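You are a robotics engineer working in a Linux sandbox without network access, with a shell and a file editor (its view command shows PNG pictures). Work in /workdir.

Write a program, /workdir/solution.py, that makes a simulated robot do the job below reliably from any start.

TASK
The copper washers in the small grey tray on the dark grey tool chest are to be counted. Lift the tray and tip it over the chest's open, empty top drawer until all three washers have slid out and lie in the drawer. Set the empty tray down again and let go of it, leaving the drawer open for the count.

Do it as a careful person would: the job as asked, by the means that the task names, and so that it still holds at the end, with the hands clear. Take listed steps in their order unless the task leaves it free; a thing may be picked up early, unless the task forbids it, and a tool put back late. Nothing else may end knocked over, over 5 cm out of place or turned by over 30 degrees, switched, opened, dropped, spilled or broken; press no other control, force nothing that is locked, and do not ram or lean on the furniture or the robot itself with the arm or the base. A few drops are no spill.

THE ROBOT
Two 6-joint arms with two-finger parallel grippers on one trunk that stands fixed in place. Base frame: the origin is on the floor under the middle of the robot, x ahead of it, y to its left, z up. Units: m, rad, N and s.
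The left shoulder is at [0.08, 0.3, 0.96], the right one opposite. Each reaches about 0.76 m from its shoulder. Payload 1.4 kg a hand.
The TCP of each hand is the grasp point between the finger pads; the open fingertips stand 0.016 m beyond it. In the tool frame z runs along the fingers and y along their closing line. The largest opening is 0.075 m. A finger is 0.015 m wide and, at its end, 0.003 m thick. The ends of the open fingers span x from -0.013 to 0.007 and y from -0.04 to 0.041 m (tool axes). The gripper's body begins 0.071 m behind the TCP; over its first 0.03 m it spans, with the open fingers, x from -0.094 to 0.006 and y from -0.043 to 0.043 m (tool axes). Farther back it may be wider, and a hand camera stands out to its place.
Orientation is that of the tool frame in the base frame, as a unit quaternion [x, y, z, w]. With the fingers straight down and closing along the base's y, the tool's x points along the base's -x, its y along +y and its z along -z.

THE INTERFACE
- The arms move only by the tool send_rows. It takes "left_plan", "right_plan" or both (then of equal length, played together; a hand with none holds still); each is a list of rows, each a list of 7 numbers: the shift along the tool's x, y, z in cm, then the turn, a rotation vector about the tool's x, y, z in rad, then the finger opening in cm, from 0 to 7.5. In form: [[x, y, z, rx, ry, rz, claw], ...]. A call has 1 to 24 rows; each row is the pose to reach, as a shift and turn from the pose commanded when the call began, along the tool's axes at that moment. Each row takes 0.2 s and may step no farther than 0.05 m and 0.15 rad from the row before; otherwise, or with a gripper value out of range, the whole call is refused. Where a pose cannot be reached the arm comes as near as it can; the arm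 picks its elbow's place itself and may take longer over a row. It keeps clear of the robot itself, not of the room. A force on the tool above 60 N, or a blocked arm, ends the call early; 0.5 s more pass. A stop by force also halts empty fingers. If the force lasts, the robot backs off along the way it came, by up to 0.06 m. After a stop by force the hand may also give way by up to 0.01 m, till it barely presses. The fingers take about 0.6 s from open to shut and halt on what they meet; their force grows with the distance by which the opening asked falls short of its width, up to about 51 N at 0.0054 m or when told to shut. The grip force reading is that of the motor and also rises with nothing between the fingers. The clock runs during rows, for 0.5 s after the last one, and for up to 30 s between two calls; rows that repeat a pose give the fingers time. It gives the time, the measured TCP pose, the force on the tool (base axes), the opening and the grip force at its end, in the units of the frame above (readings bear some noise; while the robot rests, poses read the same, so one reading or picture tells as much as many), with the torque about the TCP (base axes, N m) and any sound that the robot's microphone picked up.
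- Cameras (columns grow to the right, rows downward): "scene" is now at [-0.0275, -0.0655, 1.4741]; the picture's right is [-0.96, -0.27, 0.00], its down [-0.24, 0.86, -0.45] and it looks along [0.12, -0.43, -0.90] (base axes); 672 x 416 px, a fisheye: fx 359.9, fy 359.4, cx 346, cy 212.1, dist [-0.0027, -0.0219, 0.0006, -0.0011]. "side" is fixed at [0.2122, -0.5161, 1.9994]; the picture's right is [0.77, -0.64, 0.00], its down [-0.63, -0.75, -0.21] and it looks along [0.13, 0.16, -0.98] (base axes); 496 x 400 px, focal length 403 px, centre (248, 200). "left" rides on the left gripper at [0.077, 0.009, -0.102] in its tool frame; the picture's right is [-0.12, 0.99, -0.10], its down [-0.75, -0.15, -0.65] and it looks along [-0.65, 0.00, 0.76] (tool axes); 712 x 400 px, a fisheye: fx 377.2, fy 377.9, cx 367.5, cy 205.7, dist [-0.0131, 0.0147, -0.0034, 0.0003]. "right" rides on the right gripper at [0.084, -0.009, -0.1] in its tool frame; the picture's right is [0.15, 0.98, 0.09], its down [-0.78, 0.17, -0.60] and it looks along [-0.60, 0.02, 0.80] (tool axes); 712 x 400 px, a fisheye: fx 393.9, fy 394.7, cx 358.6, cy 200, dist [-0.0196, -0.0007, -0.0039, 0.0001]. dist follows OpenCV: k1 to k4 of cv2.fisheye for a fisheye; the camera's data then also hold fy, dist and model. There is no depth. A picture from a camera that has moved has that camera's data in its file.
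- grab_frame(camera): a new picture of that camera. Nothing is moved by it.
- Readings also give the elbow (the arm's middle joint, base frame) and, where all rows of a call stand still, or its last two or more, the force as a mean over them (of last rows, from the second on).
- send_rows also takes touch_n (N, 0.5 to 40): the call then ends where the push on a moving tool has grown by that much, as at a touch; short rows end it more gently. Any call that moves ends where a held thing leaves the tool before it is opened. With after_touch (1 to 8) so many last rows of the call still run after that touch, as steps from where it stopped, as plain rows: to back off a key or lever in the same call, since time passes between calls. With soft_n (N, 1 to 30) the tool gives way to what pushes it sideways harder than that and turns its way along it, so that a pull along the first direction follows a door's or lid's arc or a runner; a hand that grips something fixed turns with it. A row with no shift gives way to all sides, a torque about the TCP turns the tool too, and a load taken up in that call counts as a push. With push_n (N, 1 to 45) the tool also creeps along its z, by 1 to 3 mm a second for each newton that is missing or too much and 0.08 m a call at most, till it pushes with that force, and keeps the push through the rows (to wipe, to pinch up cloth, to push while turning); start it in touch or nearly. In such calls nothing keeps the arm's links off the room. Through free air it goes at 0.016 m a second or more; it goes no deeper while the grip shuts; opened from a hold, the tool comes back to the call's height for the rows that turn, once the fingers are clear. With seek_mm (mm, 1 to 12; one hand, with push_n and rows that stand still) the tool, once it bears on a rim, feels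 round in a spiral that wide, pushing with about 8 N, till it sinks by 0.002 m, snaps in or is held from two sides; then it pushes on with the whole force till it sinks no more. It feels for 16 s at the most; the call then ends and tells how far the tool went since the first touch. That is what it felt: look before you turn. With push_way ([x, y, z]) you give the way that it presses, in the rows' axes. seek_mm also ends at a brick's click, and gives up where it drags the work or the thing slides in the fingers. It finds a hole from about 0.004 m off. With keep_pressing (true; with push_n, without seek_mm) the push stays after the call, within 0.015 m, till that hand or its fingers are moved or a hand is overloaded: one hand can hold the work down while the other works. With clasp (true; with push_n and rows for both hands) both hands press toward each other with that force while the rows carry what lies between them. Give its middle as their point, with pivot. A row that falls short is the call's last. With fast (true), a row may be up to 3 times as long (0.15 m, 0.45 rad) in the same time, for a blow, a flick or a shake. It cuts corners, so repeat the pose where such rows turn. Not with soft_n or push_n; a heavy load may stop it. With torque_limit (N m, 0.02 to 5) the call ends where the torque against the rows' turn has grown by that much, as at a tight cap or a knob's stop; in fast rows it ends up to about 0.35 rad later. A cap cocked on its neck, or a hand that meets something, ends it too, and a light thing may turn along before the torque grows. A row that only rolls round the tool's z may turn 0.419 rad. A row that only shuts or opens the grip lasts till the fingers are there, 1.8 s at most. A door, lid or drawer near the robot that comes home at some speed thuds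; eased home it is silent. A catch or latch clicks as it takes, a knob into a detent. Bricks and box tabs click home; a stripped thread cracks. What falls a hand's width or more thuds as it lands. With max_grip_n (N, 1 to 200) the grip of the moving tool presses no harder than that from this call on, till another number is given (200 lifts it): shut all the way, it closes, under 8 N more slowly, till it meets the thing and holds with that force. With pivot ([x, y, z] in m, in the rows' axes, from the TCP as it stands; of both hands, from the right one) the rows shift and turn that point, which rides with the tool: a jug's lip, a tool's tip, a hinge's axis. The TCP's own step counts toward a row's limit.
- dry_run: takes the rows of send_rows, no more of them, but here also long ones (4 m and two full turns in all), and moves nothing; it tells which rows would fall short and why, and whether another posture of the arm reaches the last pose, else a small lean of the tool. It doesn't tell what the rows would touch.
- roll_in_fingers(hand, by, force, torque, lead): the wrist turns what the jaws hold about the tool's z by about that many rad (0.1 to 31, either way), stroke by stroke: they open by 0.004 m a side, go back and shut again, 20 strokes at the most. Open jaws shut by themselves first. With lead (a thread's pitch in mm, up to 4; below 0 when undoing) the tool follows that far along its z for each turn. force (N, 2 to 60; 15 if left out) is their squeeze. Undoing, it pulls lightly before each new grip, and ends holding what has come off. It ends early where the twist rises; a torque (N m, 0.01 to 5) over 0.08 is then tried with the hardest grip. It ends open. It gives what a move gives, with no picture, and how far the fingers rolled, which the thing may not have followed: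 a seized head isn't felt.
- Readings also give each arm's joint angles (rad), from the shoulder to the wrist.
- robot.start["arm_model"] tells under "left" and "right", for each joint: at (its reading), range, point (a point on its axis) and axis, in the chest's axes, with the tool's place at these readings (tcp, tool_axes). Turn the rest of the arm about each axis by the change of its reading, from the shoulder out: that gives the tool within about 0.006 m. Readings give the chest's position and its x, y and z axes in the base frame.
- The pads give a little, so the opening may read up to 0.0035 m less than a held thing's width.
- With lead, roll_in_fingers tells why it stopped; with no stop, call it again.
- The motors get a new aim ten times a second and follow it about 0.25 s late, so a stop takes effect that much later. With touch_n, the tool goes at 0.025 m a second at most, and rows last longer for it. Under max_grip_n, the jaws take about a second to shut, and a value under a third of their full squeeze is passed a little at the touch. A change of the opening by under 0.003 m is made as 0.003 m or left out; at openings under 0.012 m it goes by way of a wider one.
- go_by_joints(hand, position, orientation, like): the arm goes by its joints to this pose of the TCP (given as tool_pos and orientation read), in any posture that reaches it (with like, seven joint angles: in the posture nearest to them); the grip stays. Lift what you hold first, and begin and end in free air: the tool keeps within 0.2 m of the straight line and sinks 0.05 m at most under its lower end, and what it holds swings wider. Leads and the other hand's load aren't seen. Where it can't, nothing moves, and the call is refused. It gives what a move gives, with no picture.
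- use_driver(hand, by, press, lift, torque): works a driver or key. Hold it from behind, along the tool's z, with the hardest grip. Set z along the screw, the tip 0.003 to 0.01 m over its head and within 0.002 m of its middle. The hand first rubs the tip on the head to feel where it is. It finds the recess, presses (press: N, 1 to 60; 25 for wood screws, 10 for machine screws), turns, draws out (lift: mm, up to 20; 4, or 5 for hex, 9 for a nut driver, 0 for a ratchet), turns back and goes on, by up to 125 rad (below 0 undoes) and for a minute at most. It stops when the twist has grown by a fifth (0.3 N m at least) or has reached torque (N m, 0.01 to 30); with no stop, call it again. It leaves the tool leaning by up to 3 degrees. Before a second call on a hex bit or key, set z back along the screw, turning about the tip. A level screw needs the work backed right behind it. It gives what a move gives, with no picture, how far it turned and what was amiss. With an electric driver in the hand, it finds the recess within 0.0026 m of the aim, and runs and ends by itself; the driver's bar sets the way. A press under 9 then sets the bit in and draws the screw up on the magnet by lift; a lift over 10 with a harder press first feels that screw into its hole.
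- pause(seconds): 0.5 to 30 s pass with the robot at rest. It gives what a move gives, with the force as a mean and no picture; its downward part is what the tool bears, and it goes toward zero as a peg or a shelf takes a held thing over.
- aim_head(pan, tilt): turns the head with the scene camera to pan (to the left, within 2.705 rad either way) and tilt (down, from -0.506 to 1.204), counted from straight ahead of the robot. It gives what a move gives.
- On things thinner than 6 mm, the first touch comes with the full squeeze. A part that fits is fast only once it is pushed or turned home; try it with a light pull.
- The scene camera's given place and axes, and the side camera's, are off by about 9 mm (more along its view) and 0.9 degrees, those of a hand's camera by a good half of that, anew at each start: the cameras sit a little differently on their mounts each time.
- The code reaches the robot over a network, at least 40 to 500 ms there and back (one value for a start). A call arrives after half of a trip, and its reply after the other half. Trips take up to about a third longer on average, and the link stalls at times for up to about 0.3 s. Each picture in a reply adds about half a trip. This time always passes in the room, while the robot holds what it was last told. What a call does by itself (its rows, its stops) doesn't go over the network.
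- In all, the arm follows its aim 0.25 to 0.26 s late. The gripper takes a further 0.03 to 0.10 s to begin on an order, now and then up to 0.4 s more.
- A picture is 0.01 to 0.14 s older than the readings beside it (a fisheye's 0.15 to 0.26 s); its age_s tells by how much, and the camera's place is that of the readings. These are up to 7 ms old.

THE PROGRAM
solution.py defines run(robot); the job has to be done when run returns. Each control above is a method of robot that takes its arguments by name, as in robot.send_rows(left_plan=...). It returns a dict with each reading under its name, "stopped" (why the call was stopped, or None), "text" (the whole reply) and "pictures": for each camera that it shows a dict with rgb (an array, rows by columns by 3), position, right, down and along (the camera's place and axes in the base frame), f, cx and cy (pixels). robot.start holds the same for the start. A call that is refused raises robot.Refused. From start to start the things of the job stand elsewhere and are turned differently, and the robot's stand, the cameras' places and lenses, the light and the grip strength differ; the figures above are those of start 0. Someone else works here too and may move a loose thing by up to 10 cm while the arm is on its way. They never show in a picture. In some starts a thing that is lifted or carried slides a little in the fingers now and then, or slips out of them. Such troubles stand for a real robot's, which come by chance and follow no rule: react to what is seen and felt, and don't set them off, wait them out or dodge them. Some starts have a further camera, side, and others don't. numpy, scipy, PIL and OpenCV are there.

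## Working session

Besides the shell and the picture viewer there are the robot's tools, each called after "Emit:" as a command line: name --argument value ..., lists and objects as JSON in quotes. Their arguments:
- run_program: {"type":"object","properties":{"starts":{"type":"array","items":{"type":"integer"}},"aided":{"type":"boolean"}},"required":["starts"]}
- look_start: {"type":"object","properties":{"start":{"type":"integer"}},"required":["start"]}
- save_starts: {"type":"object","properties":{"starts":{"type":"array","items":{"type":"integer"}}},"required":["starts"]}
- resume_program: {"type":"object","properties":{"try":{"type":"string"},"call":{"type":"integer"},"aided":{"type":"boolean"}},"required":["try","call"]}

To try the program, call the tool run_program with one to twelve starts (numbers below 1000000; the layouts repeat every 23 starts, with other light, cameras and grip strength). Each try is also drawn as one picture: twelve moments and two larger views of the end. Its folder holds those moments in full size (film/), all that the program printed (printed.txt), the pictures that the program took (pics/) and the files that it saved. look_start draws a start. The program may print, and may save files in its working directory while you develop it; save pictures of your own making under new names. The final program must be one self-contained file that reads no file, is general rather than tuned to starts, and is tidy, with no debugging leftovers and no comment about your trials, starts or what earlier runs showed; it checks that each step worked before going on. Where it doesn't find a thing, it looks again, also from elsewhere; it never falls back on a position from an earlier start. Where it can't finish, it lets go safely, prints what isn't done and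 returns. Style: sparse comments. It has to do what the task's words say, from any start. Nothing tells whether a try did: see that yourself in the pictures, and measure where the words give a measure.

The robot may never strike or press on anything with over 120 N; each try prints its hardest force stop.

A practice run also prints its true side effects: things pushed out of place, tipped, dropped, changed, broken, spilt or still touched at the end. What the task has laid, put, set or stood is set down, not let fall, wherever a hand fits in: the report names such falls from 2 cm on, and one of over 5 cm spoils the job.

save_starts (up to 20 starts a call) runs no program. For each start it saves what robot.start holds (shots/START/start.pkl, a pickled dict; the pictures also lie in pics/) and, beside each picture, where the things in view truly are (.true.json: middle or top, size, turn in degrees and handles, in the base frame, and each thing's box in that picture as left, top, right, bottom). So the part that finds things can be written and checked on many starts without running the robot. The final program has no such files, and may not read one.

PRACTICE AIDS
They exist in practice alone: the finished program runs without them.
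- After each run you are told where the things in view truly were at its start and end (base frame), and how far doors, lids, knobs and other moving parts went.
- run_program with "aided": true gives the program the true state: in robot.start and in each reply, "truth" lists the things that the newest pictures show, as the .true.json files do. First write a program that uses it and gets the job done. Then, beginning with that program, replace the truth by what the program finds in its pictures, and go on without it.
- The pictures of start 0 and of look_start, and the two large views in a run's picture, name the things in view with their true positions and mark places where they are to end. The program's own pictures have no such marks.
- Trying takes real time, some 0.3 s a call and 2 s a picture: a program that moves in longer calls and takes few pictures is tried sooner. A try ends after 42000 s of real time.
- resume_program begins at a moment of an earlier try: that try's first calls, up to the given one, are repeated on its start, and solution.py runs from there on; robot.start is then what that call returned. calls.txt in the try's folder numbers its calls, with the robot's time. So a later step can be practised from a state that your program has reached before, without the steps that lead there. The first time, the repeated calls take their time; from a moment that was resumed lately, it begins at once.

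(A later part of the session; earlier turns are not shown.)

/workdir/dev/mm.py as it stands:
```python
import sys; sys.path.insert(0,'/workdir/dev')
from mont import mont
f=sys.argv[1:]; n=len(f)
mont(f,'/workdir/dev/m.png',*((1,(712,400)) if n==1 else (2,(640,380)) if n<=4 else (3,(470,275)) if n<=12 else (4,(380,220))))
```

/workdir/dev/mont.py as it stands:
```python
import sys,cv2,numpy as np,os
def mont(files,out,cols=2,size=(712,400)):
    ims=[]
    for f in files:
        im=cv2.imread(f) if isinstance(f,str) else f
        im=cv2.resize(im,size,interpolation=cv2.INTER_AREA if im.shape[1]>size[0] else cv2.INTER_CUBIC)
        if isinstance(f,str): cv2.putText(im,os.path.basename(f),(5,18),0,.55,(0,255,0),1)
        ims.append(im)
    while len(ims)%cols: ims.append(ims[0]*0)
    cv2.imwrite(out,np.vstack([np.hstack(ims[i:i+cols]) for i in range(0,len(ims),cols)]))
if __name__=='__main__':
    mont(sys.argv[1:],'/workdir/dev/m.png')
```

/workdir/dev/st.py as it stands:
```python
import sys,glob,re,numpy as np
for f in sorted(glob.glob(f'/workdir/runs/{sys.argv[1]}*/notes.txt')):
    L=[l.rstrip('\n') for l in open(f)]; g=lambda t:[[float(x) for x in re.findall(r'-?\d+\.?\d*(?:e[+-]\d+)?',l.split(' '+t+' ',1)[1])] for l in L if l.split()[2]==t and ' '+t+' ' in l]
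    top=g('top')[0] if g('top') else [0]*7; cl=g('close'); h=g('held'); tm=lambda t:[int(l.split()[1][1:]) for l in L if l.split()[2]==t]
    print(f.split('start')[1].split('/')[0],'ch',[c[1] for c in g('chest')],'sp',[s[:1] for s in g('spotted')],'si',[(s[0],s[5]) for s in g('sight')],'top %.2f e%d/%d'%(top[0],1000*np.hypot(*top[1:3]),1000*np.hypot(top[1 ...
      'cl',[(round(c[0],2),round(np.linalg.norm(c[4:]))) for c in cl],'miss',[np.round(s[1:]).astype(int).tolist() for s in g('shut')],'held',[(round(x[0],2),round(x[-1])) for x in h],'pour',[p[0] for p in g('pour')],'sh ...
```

Emit:
run_program --starts '[112,113,114,115,116,117,118,119,120,121,122,20]'

```text
start 112: the program ran to its end; ended at 110 s after 77 calls; force stops 0; side effects: none; picture: runs/017_start112/film.png
truly, at the start (base frame, m): bolt tray middle [0.373, 0.72, 0.864], turned 44.0 degrees; grey chest first drawer inside top [0.269, 0.608, 0.698], turned -24.0 degrees; sealing washer middle [0.359, 0.706, 0.854], turned 44.0 degrees; sealing washer middle [0.375, 0.746, 0.854], turned 44.0 degrees; sealing washer middle [0.402, 0.719, 0.854], turned 44.0 degrees; grey chest first drawer middle [0.252, 0.57, 0.723], slid to 0.22 (shut 0.0, open 0.312); paste tin middle [0.221, 0.832, 0.897], turned -45.0 degrees; balance weight middle [0.625, -0.314, 0.795], turned -34.0 degrees; balancer main switch middle [0.573, -0.392, 0.649], turned to 0.0 degrees (shut 0.0, open 90.0); grey chest second drawer middle [0.34, 0.772, 0.623], slid to 0.0 (shut 0.0, open 0.312); balance weight middle [0.725, -0.38, 0.795], turned -34.0 degrees; pliers middle [0.784, -0.252, 0.794], turned 36.0 degrees; wax tub middle [0.246, 1.028, 0.894], turned -17.0 degrees; grey chest third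 drawer middle [0.34, 0.772, 0.523], slid to 0.0 (shut 0.0, open 0.312)
truly, at the end (base frame, m): bolt tray middle [0.387, 0.734, 0.864], turned 42.0 degrees; grey chest first drawer inside top [0.269, 0.608, 0.698], turned -24.0 degrees; sealing washer middle [0.206, 0.531, 0.699], turned -6.0 degrees; sealing washer middle [0.224, 0.516, 0.701], turned 122.0 degrees; sealing washer middle [0.213, 0.566, 0.699], turned -179.0 degrees; grey chest first drawer middle [0.252, 0.57, 0.723], slid to 0.22 (shut 0.0, open 0.312)
truly, parts that move: grey chest first drawer slides from 0 (shut) to 312 (open) mm: 220 at the start, 220 to 220 on the way, 220 at the end; balancer main switch turns from 0 (shut) to 90 (open) degrees: 0 at the start, 0 to 0 on the way, 0 at the end; grey chest second drawer slides from 0 (shut) to 312 (open) mm: 0 at the start, 0 to 0 on the way, 0 at the end; grey chest third drawer slides from 0 (shut) to 312 (open) mm: 0 at the start, 0 to 0 on the way, 0 at the end
The tray stands empty on the chest; 3 of 3 washers are in sight in the drawer.

start 113: the program ran to its end; ended at 116 s after 75 calls; force stops 0; side effects: none; picture: runs/017_start113/film.png
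truly, at the start (base frame, m): bolt tray middle [0.235, -0.862, 0.858], turned -93.0 degrees; grey chest first drawer inside top [0.191, -0.635, 0.692], turned -161.0 degrees; sealing washer middle [0.236, -0.842, 0.849], turned -93.0 degrees; sealing washer middle [0.251, -0.883, 0.849], turned -93.0 degrees; sealing washer middle [0.213, -0.881, 0.849], turned -93.0 degrees; grey chest first drawer middle [0.178, -0.596, 0.718], slid to 0.2973 (shut 0.0, open 0.312)
truly, at the end (base frame, m): bolt tray middle [0.239, -0.876, 0.858], turned -94.0 degrees; grey chest first drawer inside top [0.191, -0.635, 0.692], turned -161.0 degrees; sealing washer middle [0.246, -0.648, 0.707], turned -85.0 degrees; sealing washer middle [0.219, -0.569, 0.694], turned -125.0 degrees; sealing washer middle [0.253, -0.552, 0.694], turned -66.0 degrees; grey chest first drawer middle [0.178, -0.596, 0.718], slid to 0.2973 (shut 0.0, open 0.312)
truly, parts that move: grey chest first drawer slides from 0 (shut) to 312 (open) mm: 297.3 at the start, 297.3 to 297.3 on the way, 297.3 at the end; grey chest third drawer slides from 0 (shut) to 312 (open) mm: 0 at the start, 0 to 0 on the way, 0 at the end
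The tray stands empty on the chest; 3 of 3 washers are in sight in the drawer.

start 114: the program ran to its end; ended at 139 s after 80 calls; force stops 0; side effects: none; picture: runs/017_start114/film.png
truly, at the start (base frame, m): bolt tray middle [0.695, -0.041, 0.855], turned 7.0 degrees; grey chest first drawer inside top [0.525, -0.042, 0.689], turned -61.0 degrees; sealing washer middle [0.675, -0.043, 0.845], turned 7.0 degrees; sealing washer middle [0.713, -0.021, 0.845], turned 7.0 degrees; sealing washer middle [0.717, -0.059, 0.845], turned 7.0 degrees; paste tin middle [0.561, 0.178, 0.9], turned -5.0 degrees; grey chest first drawer middle [0.489, -0.062, 0.715], slid to 0.2367 (shut 0.0, open 0.312); wax tub middle [0.745, 0.296, 0.885], turned -54.0 degrees
truly, at the end (base frame, m): 
truly, parts that move: grey chest first drawer slides from 0 (shut) to 312 (open) mm: 236.7 at the start, 236.7 to 236.7 on the way, 236.7 at the end; red chest first drawer slides from 0 (shut) to 328 (open) mm: 0 at the start, 0 to 0 on the way, 0 at the end; grey chest second drawer slides from 0 (shut) to 312 (open) mm: 45.4 at the start, 45.4 to 45.4 on the way, 45.4 at the end; grey chest third drawer slides from 0 (shut) to 312 (open) mm: 0 at the start, 0 to 0 on the way, 0 at the end
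The tray stands empty on the chest; 3 of 3 washers are in sight in the drawer.

start 115: the program ran to its end; ended at 116 s after 82 calls; force stops 0; side effects: none; picture: runs/017_start115/film.png
truly, at the start (base frame, m): bolt tray middle [0.303, -0.782, 0.858], turned -90.0 degrees; grey chest first drawer inside top [0.324, -0.59, 0.692], turned -158.0 degrees; sealing washer middle [0.303, -0.762, 0.849], turned -90.0 degrees; sealing washer middle [0.321, -0.802, 0.849], turned -90.0 degrees; sealing washer middle [0.283, -0.802, 0.849], turned -90.0 degrees; grey chest first drawer middle [0.309, -0.552, 0.718], slid to 0.262 (shut 0.0, open 0.312)
truly, at the end (base frame, m): bolt tray middle [0.315, -0.806, 0.858], turned -91.0 degrees; grey chest first drawer inside top [0.324, -0.59, 0.692], turned -158.0 degrees; sealing washer middle [0.338, -0.522, 0.694], turned 69.0 degrees; sealing washer middle [0.585, -0.675, 0.707], turned 154.0 degrees; sealing washer middle [0.365, -0.513, 0.696], turned 82.0 degrees; grey chest first drawer middle [0.309, -0.552, 0.718], slid to 0.262 (shut 0.0, open 0.312)
truly, parts that move: grey chest first drawer slides from 0 (shut) to 312 (open) mm: 262 at the start, 262 to 262 on the way, 262 at the end; grey chest second drawer slides from 0 (shut) to 312 (open) mm: 47.2 at the start, 47.2 to 47.2 on the way, 47.2 at the end; grey chest third drawer slides from 0 (shut) to 312 (open) mm: 37.7 at the start, 37.7 to 37.7 on the way, 37.7 at the end
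The tray stands empty on the chest; 3 of 3 washers are in sight in the drawer.

start 116: the program ran to its end; ended at 109 s after 74 calls; force stops 0; side effects: none; picture: runs/017_start116/film.png
truly, at the start (base frame, m): bolt tray middle [0.411, 0.751, 0.861], turned 45.0 degrees; grey chest first drawer inside top [0.271, 0.607, 0.695], turned -23.0 degrees; sealing washer middle [0.397, 0.737, 0.852], turned 45.0 degrees; sealing washer middle [0.413, 0.778, 0.852], turned 45.0 degrees; sealing washer middle [0.44, 0.751, 0.852], turned 45.0 degrees; grey chest first drawer middle [0.255, 0.569, 0.721], slid to 0.2718 (shut 0.0, open 0.312); paste tin middle [0.26, 0.86, 0.906], turned -76.0 degrees; balance weight middle [0.65, -0.266, 0.792], turned -33.0 degrees; balancer main switch middle [0.599, -0.344, 0.646], turned to 0.0 degrees (shut 0.0, open 90.0); grey chest second drawer middle [0.363, 0.819, 0.621], slid to 0.0 (shut 0.0, open 0.312); balance weight middle [0.751, -0.332, 0.792], turned -33.0 degrees; pliers middle [0.81, -0.203, 0.791], turned 37.0 degrees; wax tub middle [0.285, 1.046, 0.891], turned 16.0 degrees; grey chest third drawer middle [0.363, 0.819, 0.521], slid to 0.0 (shut 0.0, open 0.312)
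truly, at the end (base frame, m): bolt tray middle [0.423, 0.761, 0.861], turned 44.0 degrees; grey chest first drawer inside top [0.271, 0.607, 0.695], turned -23.0 degrees; sealing washer middle [0.236, 0.608, 0.697], turned 11.0 degrees; sealing washer middle [0.249, 0.589, 0.698], turned 86.0 degrees; sealing washer middle [0.243, 0.639, 0.697], turned -79.0 degrees; grey chest first drawer middle [0.255, 0.569, 0.721], slid to 0.2718 (shut 0.0, open 0.312)
truly, parts that move: grey chest first drawer slides from 0 (shut) to 312 (open) mm: 271.8 at the start, 271.8 to 271.8 on the way, 271.8 at the end; balancer main switch turns from 0 (shut) to 90 (open) degrees: 0 at the start, 0 to 0 on the way, 0 at the end; grey chest second drawer slides from 0 (shut) to 312 (open) mm: 0 at the start, 0 to 0 on the way, 0 at the end; grey chest third drawer slides from 0 (shut) to 312 (open) mm: 0 at the start, 0 to 0 on the way, 0 at the end
The tray stands empty on the chest; 3 of 3 washers are in sight in the drawer.

start 117: the program ran to its end; ended at 88 s after 65 calls; force stops 0; side effects: none; picture: runs/017_start117/film.png
truly, at the start (base frame, m): bolt tray middle [0.681, -0.136, 0.853], turned -5.0 degrees; grey chest first drawer inside top [0.508, -0.113, 0.687], turned -73.0 degrees; sealing washer middle [0.661, -0.134, 0.844], turned -5.0 degrees; sealing washer middle [0.702, -0.119, 0.844], turned -5.0 degrees; sealing washer middle [0.699, -0.157, 0.844], turned -5.0 degrees; grey chest first drawer middle [0.469, -0.125, 0.713], slid to 0.2431 (shut 0.0, open 0.312); paste tin middle [0.614, 0.01, 0.898], turned -50.0 degrees; wax tub middle [0.755, 0.134, 0.883], turned 137.0 degrees; combination spanner middle [0.251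, 0.691, 0.81], turned -31.0 degrees; red chest first drawer middle [0.267, 0.72, 0.832], slid to 0.0 (shut 0.0, open 0.328)
truly, at the end (base frame, m): bolt tray middle [0.696, -0.151, 0.853], turned -8.0 degrees; grey chest first drawer inside top [0.508, -0.113, 0.687], turned -73.0 degrees; sealing washer middle [0.409, -0.098, 0.689], turned -13.0 degrees; sealing washer middle [0.459, -0.088, 0.691], turned 102.0 degrees; sealing washer middle [0.476, -0.103, 0.689], turned -103.0 degrees; red chest first drawer middle [0.267, 0.72, 0.832], slid to 0.0 (shut 0.0, open 0.328); rag tub middle [0.401, 0.791, 1.043], turned -30.0 degrees
truly, parts that move: grey chest first drawer slides from 0 (shut) to 312 (open) mm: 243.1 at the start, 243.1 to 243.1 on the way, 243.1 at the end; red chest first drawer slides from 0 (shut) to 328 (open) mm: 0 at the start, 0 to 0 on the way, 0 at the end; grey chest second drawer slides from 0 (shut) to 312 (open) mm: 0 at the start, 0 to 0 on the way, 0 at the end; grey chest third drawer slides from 0 (shut) to 312 (open) mm: 0 at the start, 0 to 0 on the way, 0 at the end
The tray stands empty on the chest; 3 of 3 washers are in sight in the drawer.

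start 118: the program ran to its end; ended at 96 s after 67 calls; force stops 0; side effects: none; picture: runs/017_start118/film.png
truly, at the start (base frame, m): bolt tray middle [0.641, -0.03, 0.853], turned -1.0 degrees; grey chest first drawer inside top [0.419, -0.065, 0.687], turned -69.0 degrees; sealing washer middle [0.621, -0.029, 0.843], turned -1.0 degrees; sealing washer middle [0.662, -0.012, 0.843], turned -1.0 degrees; sealing washer middle [0.661, -0.05, 0.843], turned -1.0 degrees; grey chest first drawer middle [0.381, -0.079, 0.712], slid to 0.2934 (shut 0.0, open 0.312); paste tin middle [0.593, 0.123, 0.898], turned -44.0 degrees; wax tub middle [0.708, 0.265, 0.883], turned -65.0 degrees
truly, at the end (base frame, m): bolt tray middle [0.655, -0.027, 0.853], turned 0.0 degrees; grey chest first drawer inside top [0.419, -0.065, 0.687], turned -69.0 degrees; sealing washer middle [0.374, -0.049, 0.688], turned -114.0 degrees; sealing washer middle [0.405, -0.003, 0.69], turned 46.0 degrees; sealing washer middle [0.378, -0.016, 0.688], turned -169.0 degrees; paste tin middle [0.593, 0.123, 0.898], turned -44.0 degrees
truly, parts that move: grey chest first drawer slides from 0 (shut) to 312 (open) mm: 293.4 at the start, 293.4 to 293.4 on the way, 293.4 at the end; grey chest second drawer slides from 0 (shut) to 312 (open) mm: 0 at the start, 0 to 0 on the way, 0 at the end; grey chest third drawer slides from 0 (shut) to 312 (open) mm: 0 at the start, 0 to 0 on the way, 0 at the end
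The tray stands empty on the chest; 3 of 3 washers are in sight in the drawer.

start 119: the program ran to its end; ended at 116 s after 77 calls; force stops 0; side effects: none; picture: runs/017_start119/film.png
truly, at the start (base frame, m): bolt tray middle [0.675, -0.04, 0.854], turned 3.0 degrees; grey chest first drawer inside top [0.514, -0.066, 0.688], turned -65.0 degrees; sealing washer middle [0.655, -0.041, 0.844], turned 3.0 degrees; sealing washer middle [0.694, -0.02, 0.844], turned 3.0 degrees; sealing washer middle [0.696, -0.058, 0.844], turned 3.0 degrees; paste tin middle [0.6, 0.209, 0.899], turned -43.0 degrees; grey chest first drawer middle [0.477, -0.083, 0.713], slid to 0.2298 (shut 0.0, open 0.312); wax tub middle [0.817, 0.245, 0.884], turned -64.0 degrees
truly, at the end (base frame, m): bolt tray middle [0.683, -0.038, 0.854], turned 2.0 degrees; grey chest first drawer inside top [0.514, -0.066, 0.688], turned -65.0 degrees; sealing washer middle [0.397, -0.063, 0.689], turned 33.0 degrees; sealing washer middle [0.458, -0.087, 0.691], turned 86.0 degrees; sealing washer middle [0.463, -0.066, 0.689], turned 138.0 degrees; rag tub middle [0.263, 0.807, 1.044], turned -22.0 degrees; red chest first drawer middle [0.141, 0.716, 0.832], slid to 0.0 (shut 0.0, open 0.328); paste tin middle [0.6, 0.209, 0.899], turned -43.0 degrees
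truly, parts that move: grey chest first drawer slides from 0 (shut) to 312 (open) mm: 229.8 at the start, 229.8 to 229.8 on the way, 229.8 at the end; red chest first drawer slides from 0 (shut) to 328 (open) mm: 0 at the start, 0 to 0 on the way, 0 at the end; grey chest second drawer slides from 0 (shut) to 312 (open) mm: 51.2 at the start, 51.2 to 51.2 on the way, 51.2 at the end; grey chest third drawer slides from 0 (shut) to 312 (open) mm: 0 at the start, 0 to 0 on the way, 0 at the end
The tray stands empty on the chest; 3 of 3 washers are in sight in the drawer.

start 120: the program ran to its end; ended at 123 s after 80 calls; force stops 0; side effects: none; picture: runs/017_start120/film.png
truly, at the start (base frame, m): bolt tray middle [0.705, -0.095, 0.846], turned 6.0 degrees; grey chest first drawer inside top [0.547, -0.051, 0.68], turned -62.0 degrees; sealing washer middle [0.686, -0.097, 0.837], turned 6.0 degrees; sealing washer middle [0.723, -0.075, 0.837], turned 6.0 degrees; sealing washer middle [0.727, -0.112, 0.837], turned 6.0 degrees; paste tin middle [0.624, 0.118, 0.891], turned -82.0 degrees; grey chest first drawer middle [0.511, -0.07, 0.706], slid to 0.22 (shut 0.0, open 0.312)
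truly, at the end (base frame, m): 
truly, parts that move: grey chest first drawer slides from 0 (shut) to 312 (open) mm: 220 at the start, 220 to 220 on the way, 220 at the end; red chest first drawer slides from 0 (shut) to 328 (open) mm: 0 at the start, 0 to 0 on the way, 0 at the end; grey chest second drawer slides from 0 (shut) to 312 (open) mm: 0 at the start, 0 to 0 on the way, 0 at the end; grey chest third drawer slides from 0 (shut) to 312 (open) mm: 0 at the start, 0 to 0 on the way, 0 at the end
The tray stands empty on the chest; 3 of 3 washers are in sight in the drawer.

start 121: the program ran to its end; ended at 121 s after 73 calls; force stops 0; side effects: none; picture: runs/017_start121/film.png
truly, at the start (base frame, m): bolt tray middle [0.299, -0.844, 0.862], turned -97.0 degrees; grey chest first drawer inside top [0.267, -0.605, 0.696], turned -165.0 degrees; sealing washer middle [0.301, -0.825, 0.853], turned -97.0 degrees; sealing washer middle [0.314, -0.866, 0.853], turned -97.0 degrees; sealing washer middle [0.277, -0.862, 0.853], turned -97.0 degrees; grey chest first drawer middle [0.256, -0.565, 0.722], slid to 0.308 (shut 0.0, open 0.312)
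truly, at the end (base frame, m): bolt tray middle [0.306, -0.855, 0.862], turned -98.0 degrees; grey chest first drawer inside top [0.267, -0.605, 0.696], turned -165.0 degrees; sealing washer middle [0.353, -0.581, 0.698], turned 39.0 degrees; sealing washer middle [0.33, -0.567, 0.7], turned 125.0 degrees; sealing washer middle [0.385, -0.56, 0.698], turned -18.0 degrees; grey chest first drawer middle [0.256, -0.565, 0.722], slid to 0.308 (shut 0.0, open 0.312)
truly, parts that move: grey chest first drawer slides from 0 (shut) to 312 (open) mm: 308 at the start, 308 to 308 on the way, 308 at the end; grey chest second drawer slides from 0 (shut) to 312 (open) mm: 0 at the start, 0 to 0 on the way, 0 at the end; grey chest third drawer slides from 0 (shut) to 312 (open) mm: 0 at the start, 0 to 0 on the way, 0 at the end
The tray stands empty on the chest; 3 of 3 washers are in sight in the drawer.

start 122: the program ran to its end; ended at 124 s after 77 calls; force stops 0; side effects: none; picture: runs/017_start122/film.png
truly, at the start (base frame, m): bolt tray middle [0.264, 0.798, 0.861], turned 41.0 degrees; grey chest first drawer inside top [0.092, 0.69, 0.695], turned -27.0 degrees; sealing washer middle [0.249, 0.785, 0.852], turned 41.0 degrees; sealing washer middle [0.267, 0.825, 0.852], turned 41.0 degrees; sealing washer middle [0.292, 0.797, 0.852], turned 41.0 degrees; balance weight middle [0.421, -0.203, 0.792], turned -37.0 degrees; balance weight middle [0.517, -0.275, 0.792], turned -37.0 degrees; balance weight middle [0.613, -0.347, 0.792], turned -37.0 degrees; balancer main switch middle [0.365, -0.278, 0.646], turned to 0.0 degrees (shut 0.0, open 90.0); pliers middle [0.583, -0.15, 0.791], turned 33.0 degrees; shop rag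 middle [0.772, 0.198, 0.927], its own corners [[0.627, 0.194, 0.927], [0.797, 0.059, 0.927], [0.91, 0.2, 0.927], [0.74, 0.334, 0.927]], 100% lying open
truly, at the end (base frame, m): bolt tray middle [0.26, 0.797, 0.861], turned 41.0 degrees; grey chest first drawer inside top [0.092, 0.69, 0.695], turned -27.0 degrees; sealing washer middle [0.052, 0.69, 0.697], turned 7.0 degrees; sealing washer middle [0.077, 0.676, 0.697], turned -23.0 degrees; sealing washer middle [0.067, 0.764, 0.697], turned 35.0 degrees; balance weight middle [0.421, -0.203, 0.792], turned -37.0 degrees; balance weight middle [0.517, -0.275, 0.792], turned -37.0 degrees; balancer main switch middle [0.365, -0.278, 0.646], turned to 0.0 degrees (shut 0.0, open 90.0); balance weight middle [0.613, -0.347, 0.792], turned -37.0 degrees
truly, parts that move: balancer main switch turns from 0 (shut) to 90 (open) degrees: 0 at the start, 0 to 0 on the way, 0 at the end; grey chest first drawer slides from 0 (shut) to 312 (open) mm: 271.4 at the start, 271.4 to 271.4 on the way, 271.4 at the end; grey chest second drawer slides from 0 (shut) to 312 (open) mm: 0 at the start, 0 to 0 on the way, 0 at the end; grey chest third drawer slides from 0 (shut) to 312 (open) mm: 48.4 at the start, 48.4 to 48.4 on the way, 48.4 at the end
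The tray stands empty on the chest; 3 of 3 washers are in sight in the drawer.

start 20: the program ran to its end; ended at 227 s after 155 calls; force stops 0; side effects: none; picture: runs/017_start20/film.png
truly, at the start (base frame, m): bolt tray middle [0.373, 0.72, 0.864], turned 44.0 degrees; grey chest first drawer inside top [0.269, 0.608, 0.698], turned -24.0 degrees; sealing washer middle [0.359, 0.706, 0.854], turned 44.0 degrees; sealing washer middle [0.375, 0.746, 0.854], turned 44.0 degrees; sealing washer middle [0.402, 0.719, 0.854], turned 44.0 degrees; grey chest first drawer middle [0.252, 0.57, 0.723], slid to 0.22 (shut 0.0, open 0.312); paste tin middle [0.221, 0.832, 0.897], turned -45.0 degrees; balance weight middle [0.625, -0.314, 0.795], turned -34.0 degrees; grey chest second drawer middle [0.34, 0.772, 0.623], slid to 0.0 (shut 0.0, open 0.312); balance weight middle [0.725, -0.38, 0.795], turned -34.0 degrees; pliers middle [0.784, -0.252, 0.794], turned 36.0 degrees; grey chest third drawer middle [0.34, 0.772, 0.523], slid to 0.0 (shut 0.0, open 0.312); wax tub middle [0.246, 1.028, 0.894], turned -17.0 degrees
truly, at the end (base frame, m): bolt tray middle [0.377, 0.724, 0.864], turned 43.0 degrees; grey chest first drawer inside top [0.269, 0.608, 0.698], turned -24.0 degrees; sealing washer middle [0.206, 0.542, 0.699], turned -157.0 degrees; sealing washer middle [0.205, 0.535, 0.702], turned -165.0 degrees; sealing washer middle [0.421, 0.609, 0.715], turned -159.0 degrees; grey chest first drawer middle [0.252, 0.57, 0.723], slid to 0.22 (shut 0.0, open 0.312)
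truly, parts that move: grey chest first drawer slides from 0 (shut) to 312 (open) mm: 220 at the start, 220 to 220 on the way, 220 at the end; grey chest second drawer slides from 0 (shut) to 312 (open) mm: 0 at the start, 0 to 0 on the way, 0 at the end; grey chest third drawer slides from 0 (shut) to 312 (open) mm: 0 at the start, 0 to 0 on the way, 0 at the end
Trying again: the tray slipped out of the fingers.
Trying again: the left arm was stopped: stopped in row 1 (left hand): the held thing left the tool; the commanded pose is now the measured one.
Trying again: the tray slipped out of the fingers.
Trying again: the tray slipped out of the fingers.
The tray stands empty on the chest; 3 of 3 washers are in sight in the drawer.
```

View /workdir/runs/017_start115/film.png

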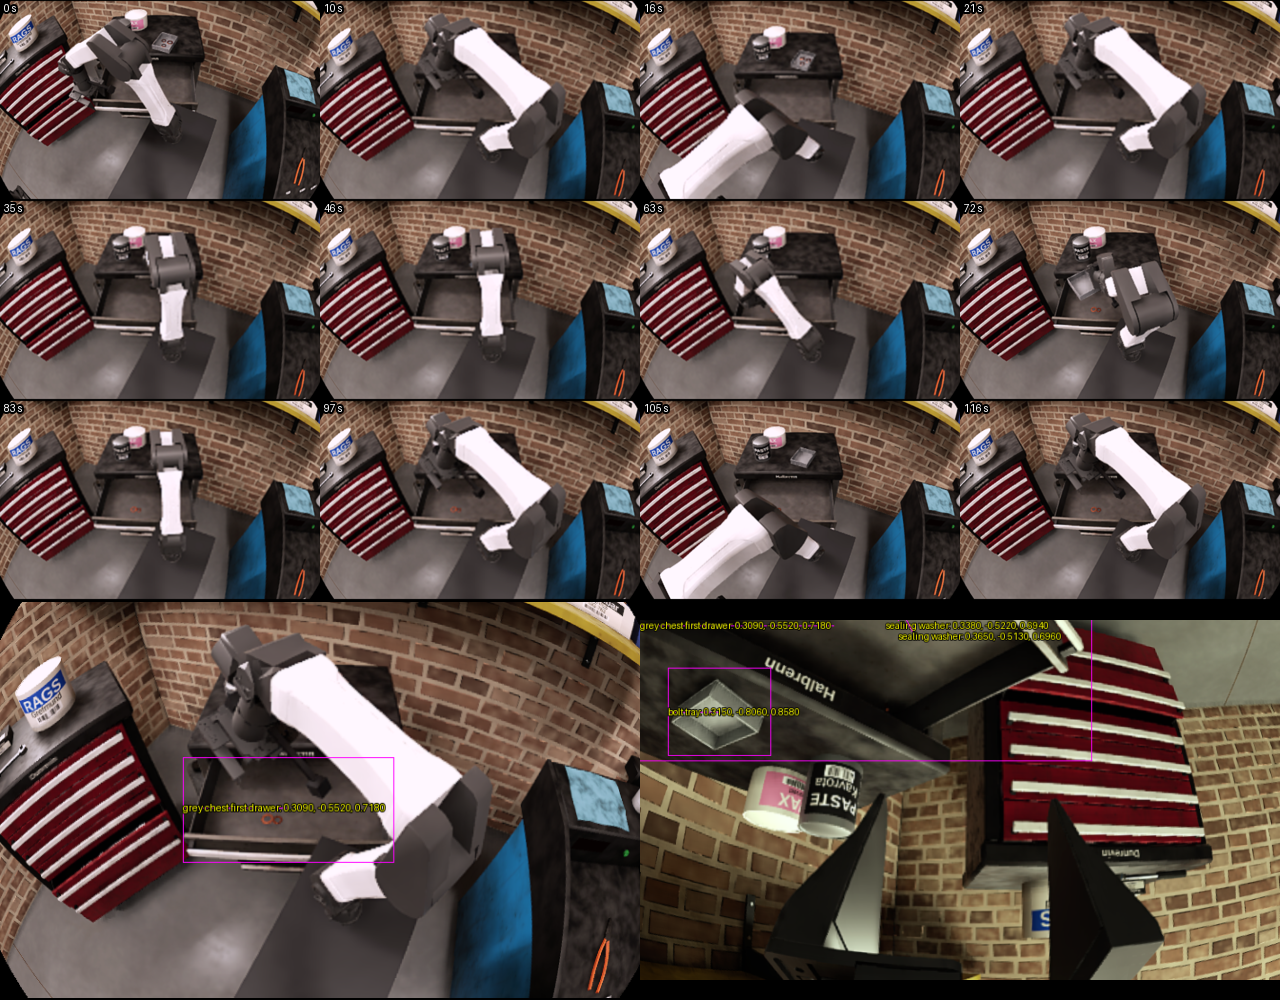

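```bash
cd /workdir && python dev/st.py 017 | tr -d ","; ls runs/017_start20 runs/017_start20/film; cat runs/017_start20/calls.txt | cut -c1-160 | sed -n 1,200p | awk 'NR%1==0' | head -5
```

```text
112 ch [0.425] sp [[0.889]] si [(0.926 2.93) (0.887 3.19)] top 0.30 e15/9 cl [(0.83 12) (0.77 4)] miss [[-2 -1 -2]] held [(0.82 62) (0.82 61) (0.8 59) (0.81 65)] pour [0.268] show [(0.113 0)] dn [[4 -14]] carry 41 cnt 1 []
113 ch [0.362] sp [[0.864]] si [(0.904 4.11) (0.895 4.03)] top 0.44 e7/16 cl [(0.77 5) (0.69 5)] miss [[2 -4 0]] held [(0.72 60) (0.77 60) (0.77 58) (0.7 60)] pour [0.002] show [(0.448 0)] dn [[1 -23]] carry 41 cnt 1 []
114 ch [0.451 0.556] sp [[0.897]] si [(0.906 2.65) (0.916 2.53)] top 0.45 e35/6 cl [(0.81 6) (0.75 4)] miss [[-4 -2 0]] held [(0.72 64) (0.72 61) (0.7 61) (0.72 60)] pour [0.1] show [(0.499 0)] dn [[4 -72]] carry 54 cnt 1 []
115 ch [0.418] sp [[0.794]] si [(0.875 3.19) (0.901 3.45)] top 0.42 e20/27 cl [(0.82 13) (0.73 13)] miss [[0 0 1]] held [(0.82 58) (0.8 58) (0.78 59) (0.82 58)] pour [0.024] show [(0.438 0)] dn [[2 -22]] carry 41 cnt 2 []
116 ch [0.441] sp [[0.884]] si [(0.927 1.45) (0.943 1.56)] top 0.33 e23/6 cl [(0.84 15) (0.77 2)] miss [[-2 -1 -1]] held [(0.82 60) (0.76 53) (0.85 60) (0.83 62)] pour [0.007] show [(0.403 0)] dn [[2 -20]] carry 40 cnt 1 []
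117 ch [0.493] sp [[0.852]] si [(0.918 2.31) (0.917 2.4)] top 0.41 e9/4 cl [(0.82 5) (0.79 6)] miss [[3 -6 1]] held [(0.81 57) (0.71 61) (0.72 58) (0.76 63)] pour [0.023] show [(0.576 0)] dn [[6 -20]] carry 41 cnt 1 []
118 ch [0.452] sp [[0.908]] si [(0.933 2.97) (0.913 3.29)] top 0.45 e22/3 cl [(0.81 12) (0.79 5)] miss [[1 0 -2]] held [(0.76 59) (0.69 59) (0.7 51) (0.83 59)] pour [0.002] show [(0.423 0)] dn [[2 -12]] carry 41 cnt 1 []
119 ch [0.443 0.567] sp [[0.852]] si [(0.92 2.92) (0.913 3.06)] top 0.55 e12/3 cl [(0.82 7) (0.7 6)] miss [[-3 1 -3]] held [(0.76 58) (0.75 59) (0.7 59) (0.74 58)] pour [0.186] show [(0.556 0)] dn [[1 -19]] carry 40 cnt 1 []
120 ch [0.475 0.504] sp [[0.899]] si [(0.885 1.88) (0.88 2.21)] top 0.44 e41/7 cl [(0.81 5) (0.74 10)] miss [[0 -1 -1]] held [(0.71 60) (0.68 60) (0.59 61) (0.68 63)] pour [0.317] show [(0.448 0)] dn [[0 -37]] carry 46 cnt 1 []
121 ch [0.365] sp [[0.755]] si [(0.912 1.96) (0.886 2.16)] top 0.37 e28/9 cl [(0.7 9) (0.71 5)] miss [[4 -5 -1]] held [(0.75 60) (0.61 60) (0.74 56) (0.63 60)] pour [0.0] show [(0.44 0)] dn [[2 -15]] carry 44 cnt 1 []
122 ch [0.394] sp [[0.853]] si [(0.904 2.73) (0.897 2.8)] top 0.36 e21/24 cl [(0.83 6) (0.68 5)] miss [[-4 3 1]] held [(0.72 62) (0.76 60) (0.67 64) (0.66 59)] pour [0.009] show [(0.308 0)] dn [[7 -57]] carry 46 cnt 1 []
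20 ch [0.372] sp [[0.884] [0.882] [0.838] [0.813]] si [(0.934 3.09) (0.934 3.22) (0.934 3.4) (0.931 3.14) (0.937 3.51)] top 0.32 e19/20 cl [(0.84 14) (0.81 4) (0.83 12) (0.8 4) (0.84 12) (0.77 2) (0.83 13) (0.79 4)] miss [[-2 3 3] [-1 -1 -1] [-2 0 2] [-3 0 3]] held [(0.81 63) (0.81 62) (0.78 71) (0.74 71)] pour [0.033] show [(0.33 0)] dn [[9 -14]] carry 42 cnt 1 ['34 t49 ! send_rows stopped in row 1 (left hand): the held thing left the tool; the command' '60 t86 ! send_rows stopped in row 3 (left hand): the held thing left the tool; the command' '86 t124 ! send_rows stopped in row 4 (left hand): the held thing left the tool; the comman']
runs/017_start20:
calls.txt
film
film.png
n01_chest.jpg
n02_spotted.jpg
n03_sight.jpg
n07_close.jpg
n08_close.jpg
n13_spotted.jpg
n14_sight.jpg
n18_close.jpg
n19_close.jpg
n23_spotted.jpg
n24_sight.jpg
n28_close.jpg
n29_close.jpg
n33_spotted.jpg
n34_sight.jpg
n38_close.jpg
n39_close.jpg
n41_held.jpg
n42_held.jpg
n44_show.jpg
n45_held.jpg
n46_held.jpg
n48_sight.jpg
n50_count.jpg
notes.pkl
notes.txt
pics
printed.txt
solution.py

runs/017_start20/film:
00_0s.png
01_17s.png
02_30s.png
03_53s.png
04_66s.png
05_84s.png
06_99s.png
07_118s.png
08_137s.png
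09_174s.png
10_200s.png
11_227s.png
1 0.1 s grab_frame
2 0.3 s grab_frame
3 2.0 s send_rows
4 3.6 s send_rows
5 5.9 s send_rows
```

```bash
cd /workdir && ls runs/017_start115 runs/017_start113 | grep count; python dev/mm.py runs/017_start115/*count*.jpg runs/017_start113/*count*.jpg runs/017_start20/*count*.jpg; grep count runs/017_start115/notes.txt runs/017_start113/notes.txt runs/017_start20/notes.txt; cat runs/017_start20/notes.txt | cut -c1-200
```

```text
n21_count.jpg
n21_count.jpg
n22_count.jpg
runs/017_start115/notes.txt:77 t111 count [[-0.069 -0.051 0.003] [-0.041 -0.054 0.003]]
runs/017_start115/notes.txt:80 t113 count [[-0.007 -0.098 0.003] [-0.188 -0.15 0.003] [-0.184 -0.046 0.003]]
runs/017_start113/notes.txt:75 t116 count [[-0.088 -0.072 0.003] [-0.050 -0.066 0.003] [-0.060 0.030 0.003]]
runs/017_start20/notes.txt:155 t227 count [[-0.039 -0.065 0.003] [0.137 0.101 0.003] [-0.225 -0.072 0.003]]
16 t23 chest 1.15 0.372 [0.289 0.656 0.85] -21.9 0.222
16 t23 spotted [0.884 [0.046 0.101 0.000]]
19 t31 sight 0.934 [0.368 0.732 0.851] [41.5 3.09] 3
19 t31 true [0.373 0.715 0.848]
19 t31 top 0.324 [-0.004 0.019 0.002] [0.013 0.007 0.001]
19 t31 grasp left 0.000 [-32.6 -48.5 21.3] 60
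23 t37 close 0.837 [-88.9 -48.9 63.9] [-0.446 -1.02 14.2]
29 t43 close 0.808 [-34.8 -45.6 24.1] [2.23 -0.421 -2.89]
30 t45 shut 0.003 [-2.25 2.87 2.8]
33 t48 PRINT Trying again: the tray slipped out of the fingers.
34 t49 ! send_rows stopped in row 1 (left hand): the held thing left the tool; the commanded pose is now the measured one []
34 t49 PRINT Trying again: the left arm was stopped: stopped in row 1 (left hand): the held thing left the tool; the commanded pose is now the measured one.
44 t66 spotted [0.882 [0.045 0.097 0.000]]
47 t70 sight 0.934 [0.366 0.728 0.853] [41.3 3.22] 3
47 t70 true [0.372 0.71 0.85]
47 t70 top 0.399 [-0.005 0.019 0.001] [0.010 0.013 0.001]
47 t70 grasp left 0.000 [-32.6 -48.5 21.3] 60
51 t75 close 0.833 [-87.7 -49.2 65.8] [-0.892 -1.06 12.3]
56 t81 close 0.803 [-34.4 -45.2 24.7] [2.31 -0.116 -3.36]
58 t84 shut 0.003 [-1.42 -0.632 -1.34]
60 t86 ! send_rows stopped in row 3 (left hand): the held thing left the tool; the commanded pose is now the measured one []
60 t86 PRINT Trying again: the tray slipped out of the fingers.
71 t104 spotted [0.838 [0.043 0.087 0.000]]
74 t108 sight 0.934 [0.361 0.72 0.853] [45.9 3.4] 2
74 t108 true [0.367 0.702 0.85]
74 t108 top 0.384 [-0.006 0.019 0.000] [0.010 0.015 -0.000]
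74 t108 grasp left 0.000 [-32.6 -48.5 21.3] 60
78 t114 close 0.838 [-90 -43.5 66.7] [2.1 -2.27 11.8]
84 t121 close 0.767 [-34.4 -48.1 23.7] [-0.325 1.07 -2.19]
85 t122 shut 0.003 [-1.89 0.372 2.4]
86 t124 ! send_rows stopped in row 4 (left hand): the held thing left the tool; the commanded pose is now the measured one []
86 t124 PRINT Trying again: the tray slipped out of the fingers.
97 t142 spotted [0.813 [0.040 0.079 0.000]]
100 t146 sight 0.931 [0.354 0.713 0.852] [45 3.14] 2
100 t146 true [0.36 0.696 0.849]
100 t146 top 0.417 [-0.005 0.018 0.001] [0.010 0.015 0.001]
100 t146 grasp left 0.000 [-32.6 -48.5 21.3] 60
104 t152 close 0.833 [-88.9 -47 65.9] [1.7 -2.57 12.4]
109 t158 close 0.791 [-35.8 -48.6 24.2] [-0.92 1.78 -3.37]
110 t160 shut 0.003 [-3.23 -0.084 2.88]
115 t164 held [0.811 0.812] [-36.3 -49 25.3] 63.4
118 t167 held [0.812 0.812] [-35.9 -48.5 25.1] 61.8
118 t167 pour 0.033 2.99
128 t189 show 0.33 [-0.025 -0.031 0.000] 0
130 t190 held [0.778 0.791] [-46.4 -48.5 29] 70.8
134 t196 held [0.738 0.806] [-48.3 -48.3 27.7] 70.7
139 t202 down [4.41 5.54 8.99] -13.9
145 t209 sight 0.937 [0.371 0.738 0.853] [40 3.51] 0
145 t209 true [0.378 0.719 0.849]
155 t227 count [[-0.039 -0.065 0.003] [0.137 0.101 0.003] [-0.225 -0.072 0.003]]
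155 t227 PRINT The tray stands empty on the chest; 3 of 3 washers are in sight in the drawer.
```

View /workdir/dev/m.png

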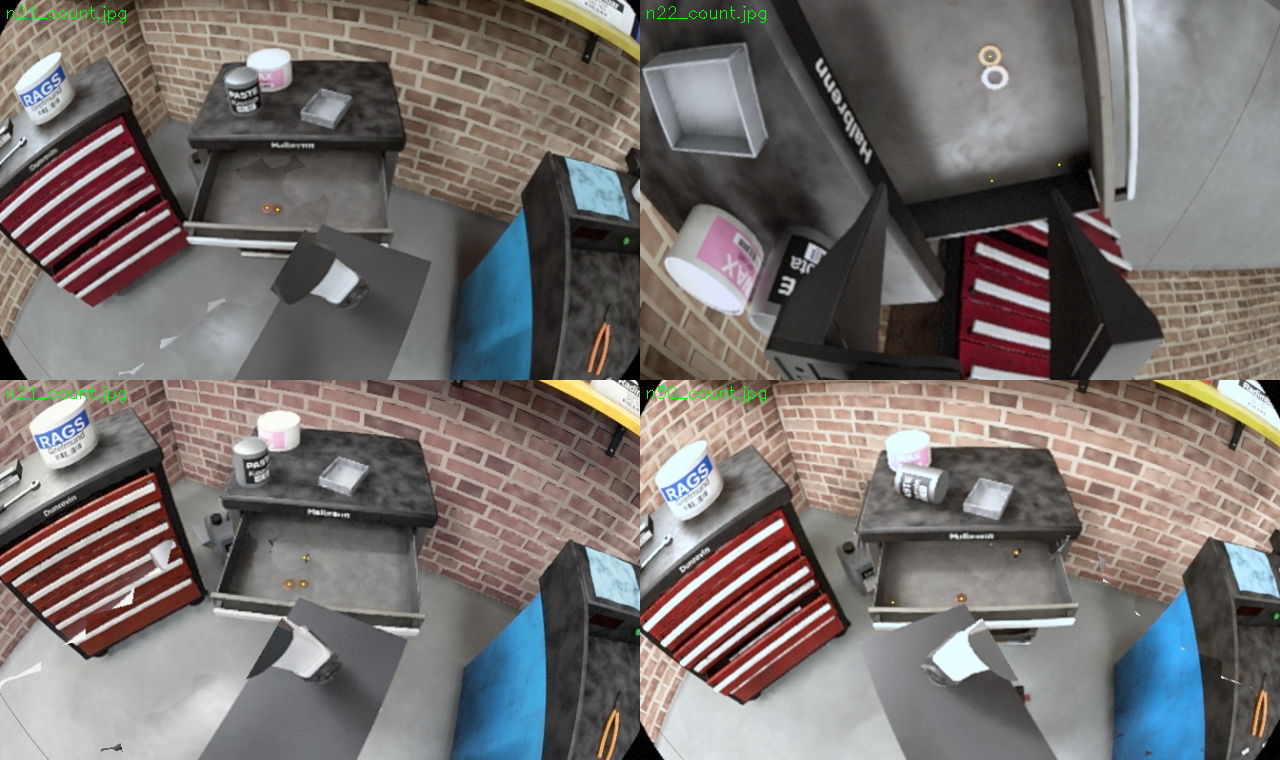

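```bash
cd /workdir && cat dev/t_plan.py dev/lib.py dev/debug.py dev/build.py dev/ed.py; python -c "import mujoco" ; python -c "import pybullet"; nproc; ls runs | wc -l
```

```text
from lib import *
def clutter(T,c):
    g=level_grid(np.array([0,.2,0]),.3,.0075).reshape(-1,3); tray=c.local(true_tray(T['bolt tray']).pos)
    tin=c.local(np.array(T['paste tin']['centre'])) if 'paste tin' in T else tray+[-.17,0,0]
    return g[(norm((g-tin)[:,:2])<.05)|(norm(g-[-.17,.31,0])<.07)]
def dense(P,k,grip,tools):
    Q=[k.solve(t).joints for t in tools]; ts=stacked([k.pose(q) for a,b in zip(Q,Q[1:]) for q in np.linspace(a,b,6)])
    post=k.solve(ts); pts=(ts@grip.inverse()).place(TRAY_POINTS)
    return np.array([P.room(post).min(),np.minimum(P.from_walls(pts),P.from_clutter(pts)).min(),post.slack.min(),np.abs(np.diff(Q,axis=0)).max(1).sum()])
if __name__=='__main__':
  for s in range(23):
    d,T=load_start(s); c=true_chest(T); tray=true_tray(T['bolt tray']); t=time.time()
    Ps=[Planner(Kinematics(d,h),c.pose,c.gap,clutter(T,c.pose)) for h in('left','right')]
    G=[P.grasp(tray,[]) for P in Ps]; i=np.argmin([g.cost for g in G]); P,g=Ps[i],G[i]; k=P.model
    h=('left','right')[i]; v=P.viewpoint(tray.pos,tool_of(d,h).inverse()@Picture(d['pictures'][h]).camera,0); up,out=P.way_out(tray,g.grip); po=P.pour(out,g.grip,TIPS); eye=np.array(d['pictures']['scene']['position']); sh=P.showing(out,g.grip,eye)
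    post=k.solve(sh); sight=(sh@g.grip.inverse()).pos-eye; sight/=norm(sight); aside=((norm(np.cross(post.balls-eye,sight))-post.radii)/norm(post.balls-eye)).min()
    print(s,'LR'[i],g.grip.pos[:2],round(180-np.degrees(g.grip.tilt)),np.round([g.strain,G[1-i].cost],1),'view',round(180-np.degrees(v.tilt)),P.strain(k.solve(v),.04).round(1),'out',(out.pos-(tray@g.grip).pos)@c.pose.rot,'pour',po.strain.round(1),dense(P,k,g.grip,[out,*po.tools]),'show',aside.round(2),dense(P,k,g.grip,[out,sh]),round(time.time()-t,1))
import glob,json,pickle,time,sys,os
for _f in sorted(glob.glob('/workdir/src/*.py')): exec(compile(open(_f).read(),_f,'exec'))
from mont import mont
np.set_printoptions(precision=3,suppress=True,linewidth=200)
def load_start(s):
    d=pickle.load(open(f'/workdir/shots/{s}/start.pkl','rb')); T={}
    for k in range(s%23,200,23):
        for f in glob.glob(f'/workdir/shots/{k}/pics/*.true.json'):
            for t in json.load(open(f))['things']: T[t['name']]=t
    return d,T
def true_chest(T):
    di=T['grey chest first drawer inside']; yaw=np.radians(di['yaw']); now=T['grey chest first drawer']['now'] if 'grey chest first drawer' in T else .25
    return SimpleNamespace(pose=Pose(np.array(di['top'])+(now-.18)*heading(yaw+np.pi/2)+.151*UP,yawed(yaw)),gap=now-.015)
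def true_tray(t):
    if isinstance(t,list): t=[x for x in t if x['name']=='bolt tray'][0]
    return Pose(np.array(t['centre'])-.015*UP,yawed(np.radians(t['yaw'])))
def draw(im,pic,edges,col=(0,255,0),k=1,o=0):
    for a,b in edges.reshape(-1,2,3):
        uv=(pic.project(np.linspace(a,b,12))-o+.5)*k-.5; cv2.polylines(im,[np.round(uv*16).astype(np.int32)],False,col,1,cv2.LINE_AA,4)
    return im
def bgr(pic,g=.7): return (255*(np.clip(pic.rgb[...,::-1],0,255)/255)**g).astype(np.uint8).copy()
def load_data(png):
    d=json.load(open(png[:-4]+'.json')); d['rgb']=cv2.imread(png)[...,::-1].copy(); return d
def logs(pat):
    for f in sorted(glob.glob(f'/workdir/runs/{pat}/log.pkl')):
        yield int(f.split('start')[1].split('/')[0]),pickle.load(open(f,'rb'))
def tool_of(r,h): return Pose(r[h+'_tool_pos'],Rotation.from_quat(r[h+'_orientation']).as_matrix())
def scene_pic(data,start,reply):
    pic=Picture(data); hide_robot(pic,[Kinematics(start,h).solve(tool_of(reply,h)) for h in('left','right')]); return pic
def note(*a,**k): pass
def notes(run):
    out=[]
    for e in pickle.load(open(f'/workdir/runs/{run}/notes.pkl','rb')):
        p=Picture.__new__(Picture); p.rgb=e['rgb'].astype(np.float32); p.grey=p.rgb.mean(-1); p.camera=Pose(*e['camera']); p.focal=e['focal']; p.centre=e['centre']; p.dist=e['dist']; p.clear=e['clear'].astype(np.float32); p.fields={}
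        out.append(SimpleNamespace(tag=e['tag'],pic=p,tray=e['tray'] and Pose(*e['tray']),reply=e['reply']))
    return out
def zoom(pic,tray,half=70,k=4,edges=True,g=.7):
    c=pic.project(tray.pos[None])[0]; o=np.round(c-half).astype(int)
    im=cv2.warpAffine(bgr(pic,g),np.array([[k,0,-o[0]*k+(k-1)/2],[0,k,-o[1]*k+(k-1)/2]],float),(2*half*k,2*half*k),flags=cv2.INTER_CUBIC)
    return draw(im,pic,place_edges(tray,np.concatenate(body_edges(pic,tray,0))),k=k,o=o) if edges else im
import pickle, traceback
_LOG, _NOTES, _STATE = [], [], {}
np.set_printoptions(precision=3, suppress=True, linewidth=200)
def _f(v):
    if isinstance(v, (list, tuple, np.ndarray)): return '[' + ' '.join(_f(x) for x in v) + ']'
    if isinstance(v, (float, np.floating)): return '%.3g' % v if abs(v) >= .1 else '%.3f' % v
    return str(v)
def note(tag, *values, pic=None, tray=None, edges=None, points=None):
    _NOTES.append(f"{_STATE.get('calls', 0)} t{_STATE.get('clock', 0):.0f} {tag} " + ' '.join(map(_f, values)))
    if pic is None: return
    im = (255 * (np.clip(pic.rgb[..., ::-1], 0, 255) / 255) ** .7).astype(np.uint8).copy()
    if tray: edges = place_edges(tray, np.concatenate(body_edges(pic, tray, 0)))
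    for a, b in ([] if edges is None else edges):
        cv2.polylines(im, [np.round(pic.project(np.linspace(a, b, 12)) * 16).astype(np.int32)], False, (0, 255, 0), 1, cv2.LINE_AA, 4)
    for p in ([] if points is None or not len(points) else pic.project(points)): cv2.circle(im, (int(round(p[0])), int(round(p[1]))), int(len(points) < 9), (0, 255, 255), -1)
    cv2.imwrite('n%02d_%s.jpg' % (len(_NOTES), tag), im)
    _LOG.append(dict(tag=tag, rgb=pic.rgb.astype(np.float16), clear=pic.clear > 0, camera=(pic.camera.pos, pic.camera.rot), focal=pic.focal, centre=pic.centre, dist=pic.dist, tray=tray and (tray.pos, tray.rot), reply=dict(_STATE)))
class _Spy:
    def __init__(self, robot): self.r = robot
    def __getattr__(self, name):
        f = getattr(self.r, name)
        if name in ('start', 'Refused'): return f
        def g(**k):
            r = f(**k); _STATE['calls'] = _STATE.get('calls', 0) + 1
            _STATE.update({a: b for a, b in r.items() if a != 'pictures'})
            extra = [l for l in r['text'].split('\n') if any(w in l for w in ('short', 'reach', 'sound', 'heard', 'thud'))]
            if name == 'grab_frame' and r.get('truth'):
                now = [(t['name'][-6:], t.get('now') or [t['centre'], t['yaw']]) for t in r['truth'] if t['name'] in ('bolt tray', 'grey chest first drawer')]
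                for a, b in now:
                    if _STATE.get('T' + a) != b: _STATE['T' + a] = b; note('truth', a, b)
            if r['stopped'] or extra: note('!', name, r['stopped'], str(extra)[:300])
            return r
        return g
_run, _print = run, print
def print(*a): _print(*a); note('PRINT', *a)
def run(robot):
    try: _run(_Spy(robot))
    finally:
        pickle.dump(_LOG, open('notes.pkl', 'wb')); open('notes.txt', 'w').write('\n'.join(_NOTES) + '\n')
import glob,sys
final='final' in sys.argv
parts=[open(f).read().strip('\n') for f in sorted(glob.glob('/workdir/src/*.py'))+([] if final else ['/workdir/dev/debug.py']+sys.argv[1:])]
s='\n\n\n'.join(parts)+'\n'
if final: s=''.join(l for l in s.splitlines(True) if '#DBG' not in l)
compile(s,'s','exec'); open('/workdir/solution.py','w').write(s)
def sub(f,a,b,n=1):
    f='/workdir/'+f; s=open(f).read(); assert s.count(a)>=1,(f,a); open(f,'w').write(s.replace(a,b) if n==0 else s.replace(a,b,n))
def between(f,a,b,new):
    f='/workdir/'+f; s=open(f).read(); i=s.index(a); j=s.index(b,i+1) if b else len(s); open(f,'w').write(s[:i]+new+s[j:])
2
66Traceback (most recent call last):
  File "<string>", line 1, in <module>
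    import pybullet
ModuleNotFoundError: No module named 'pybullet'
```

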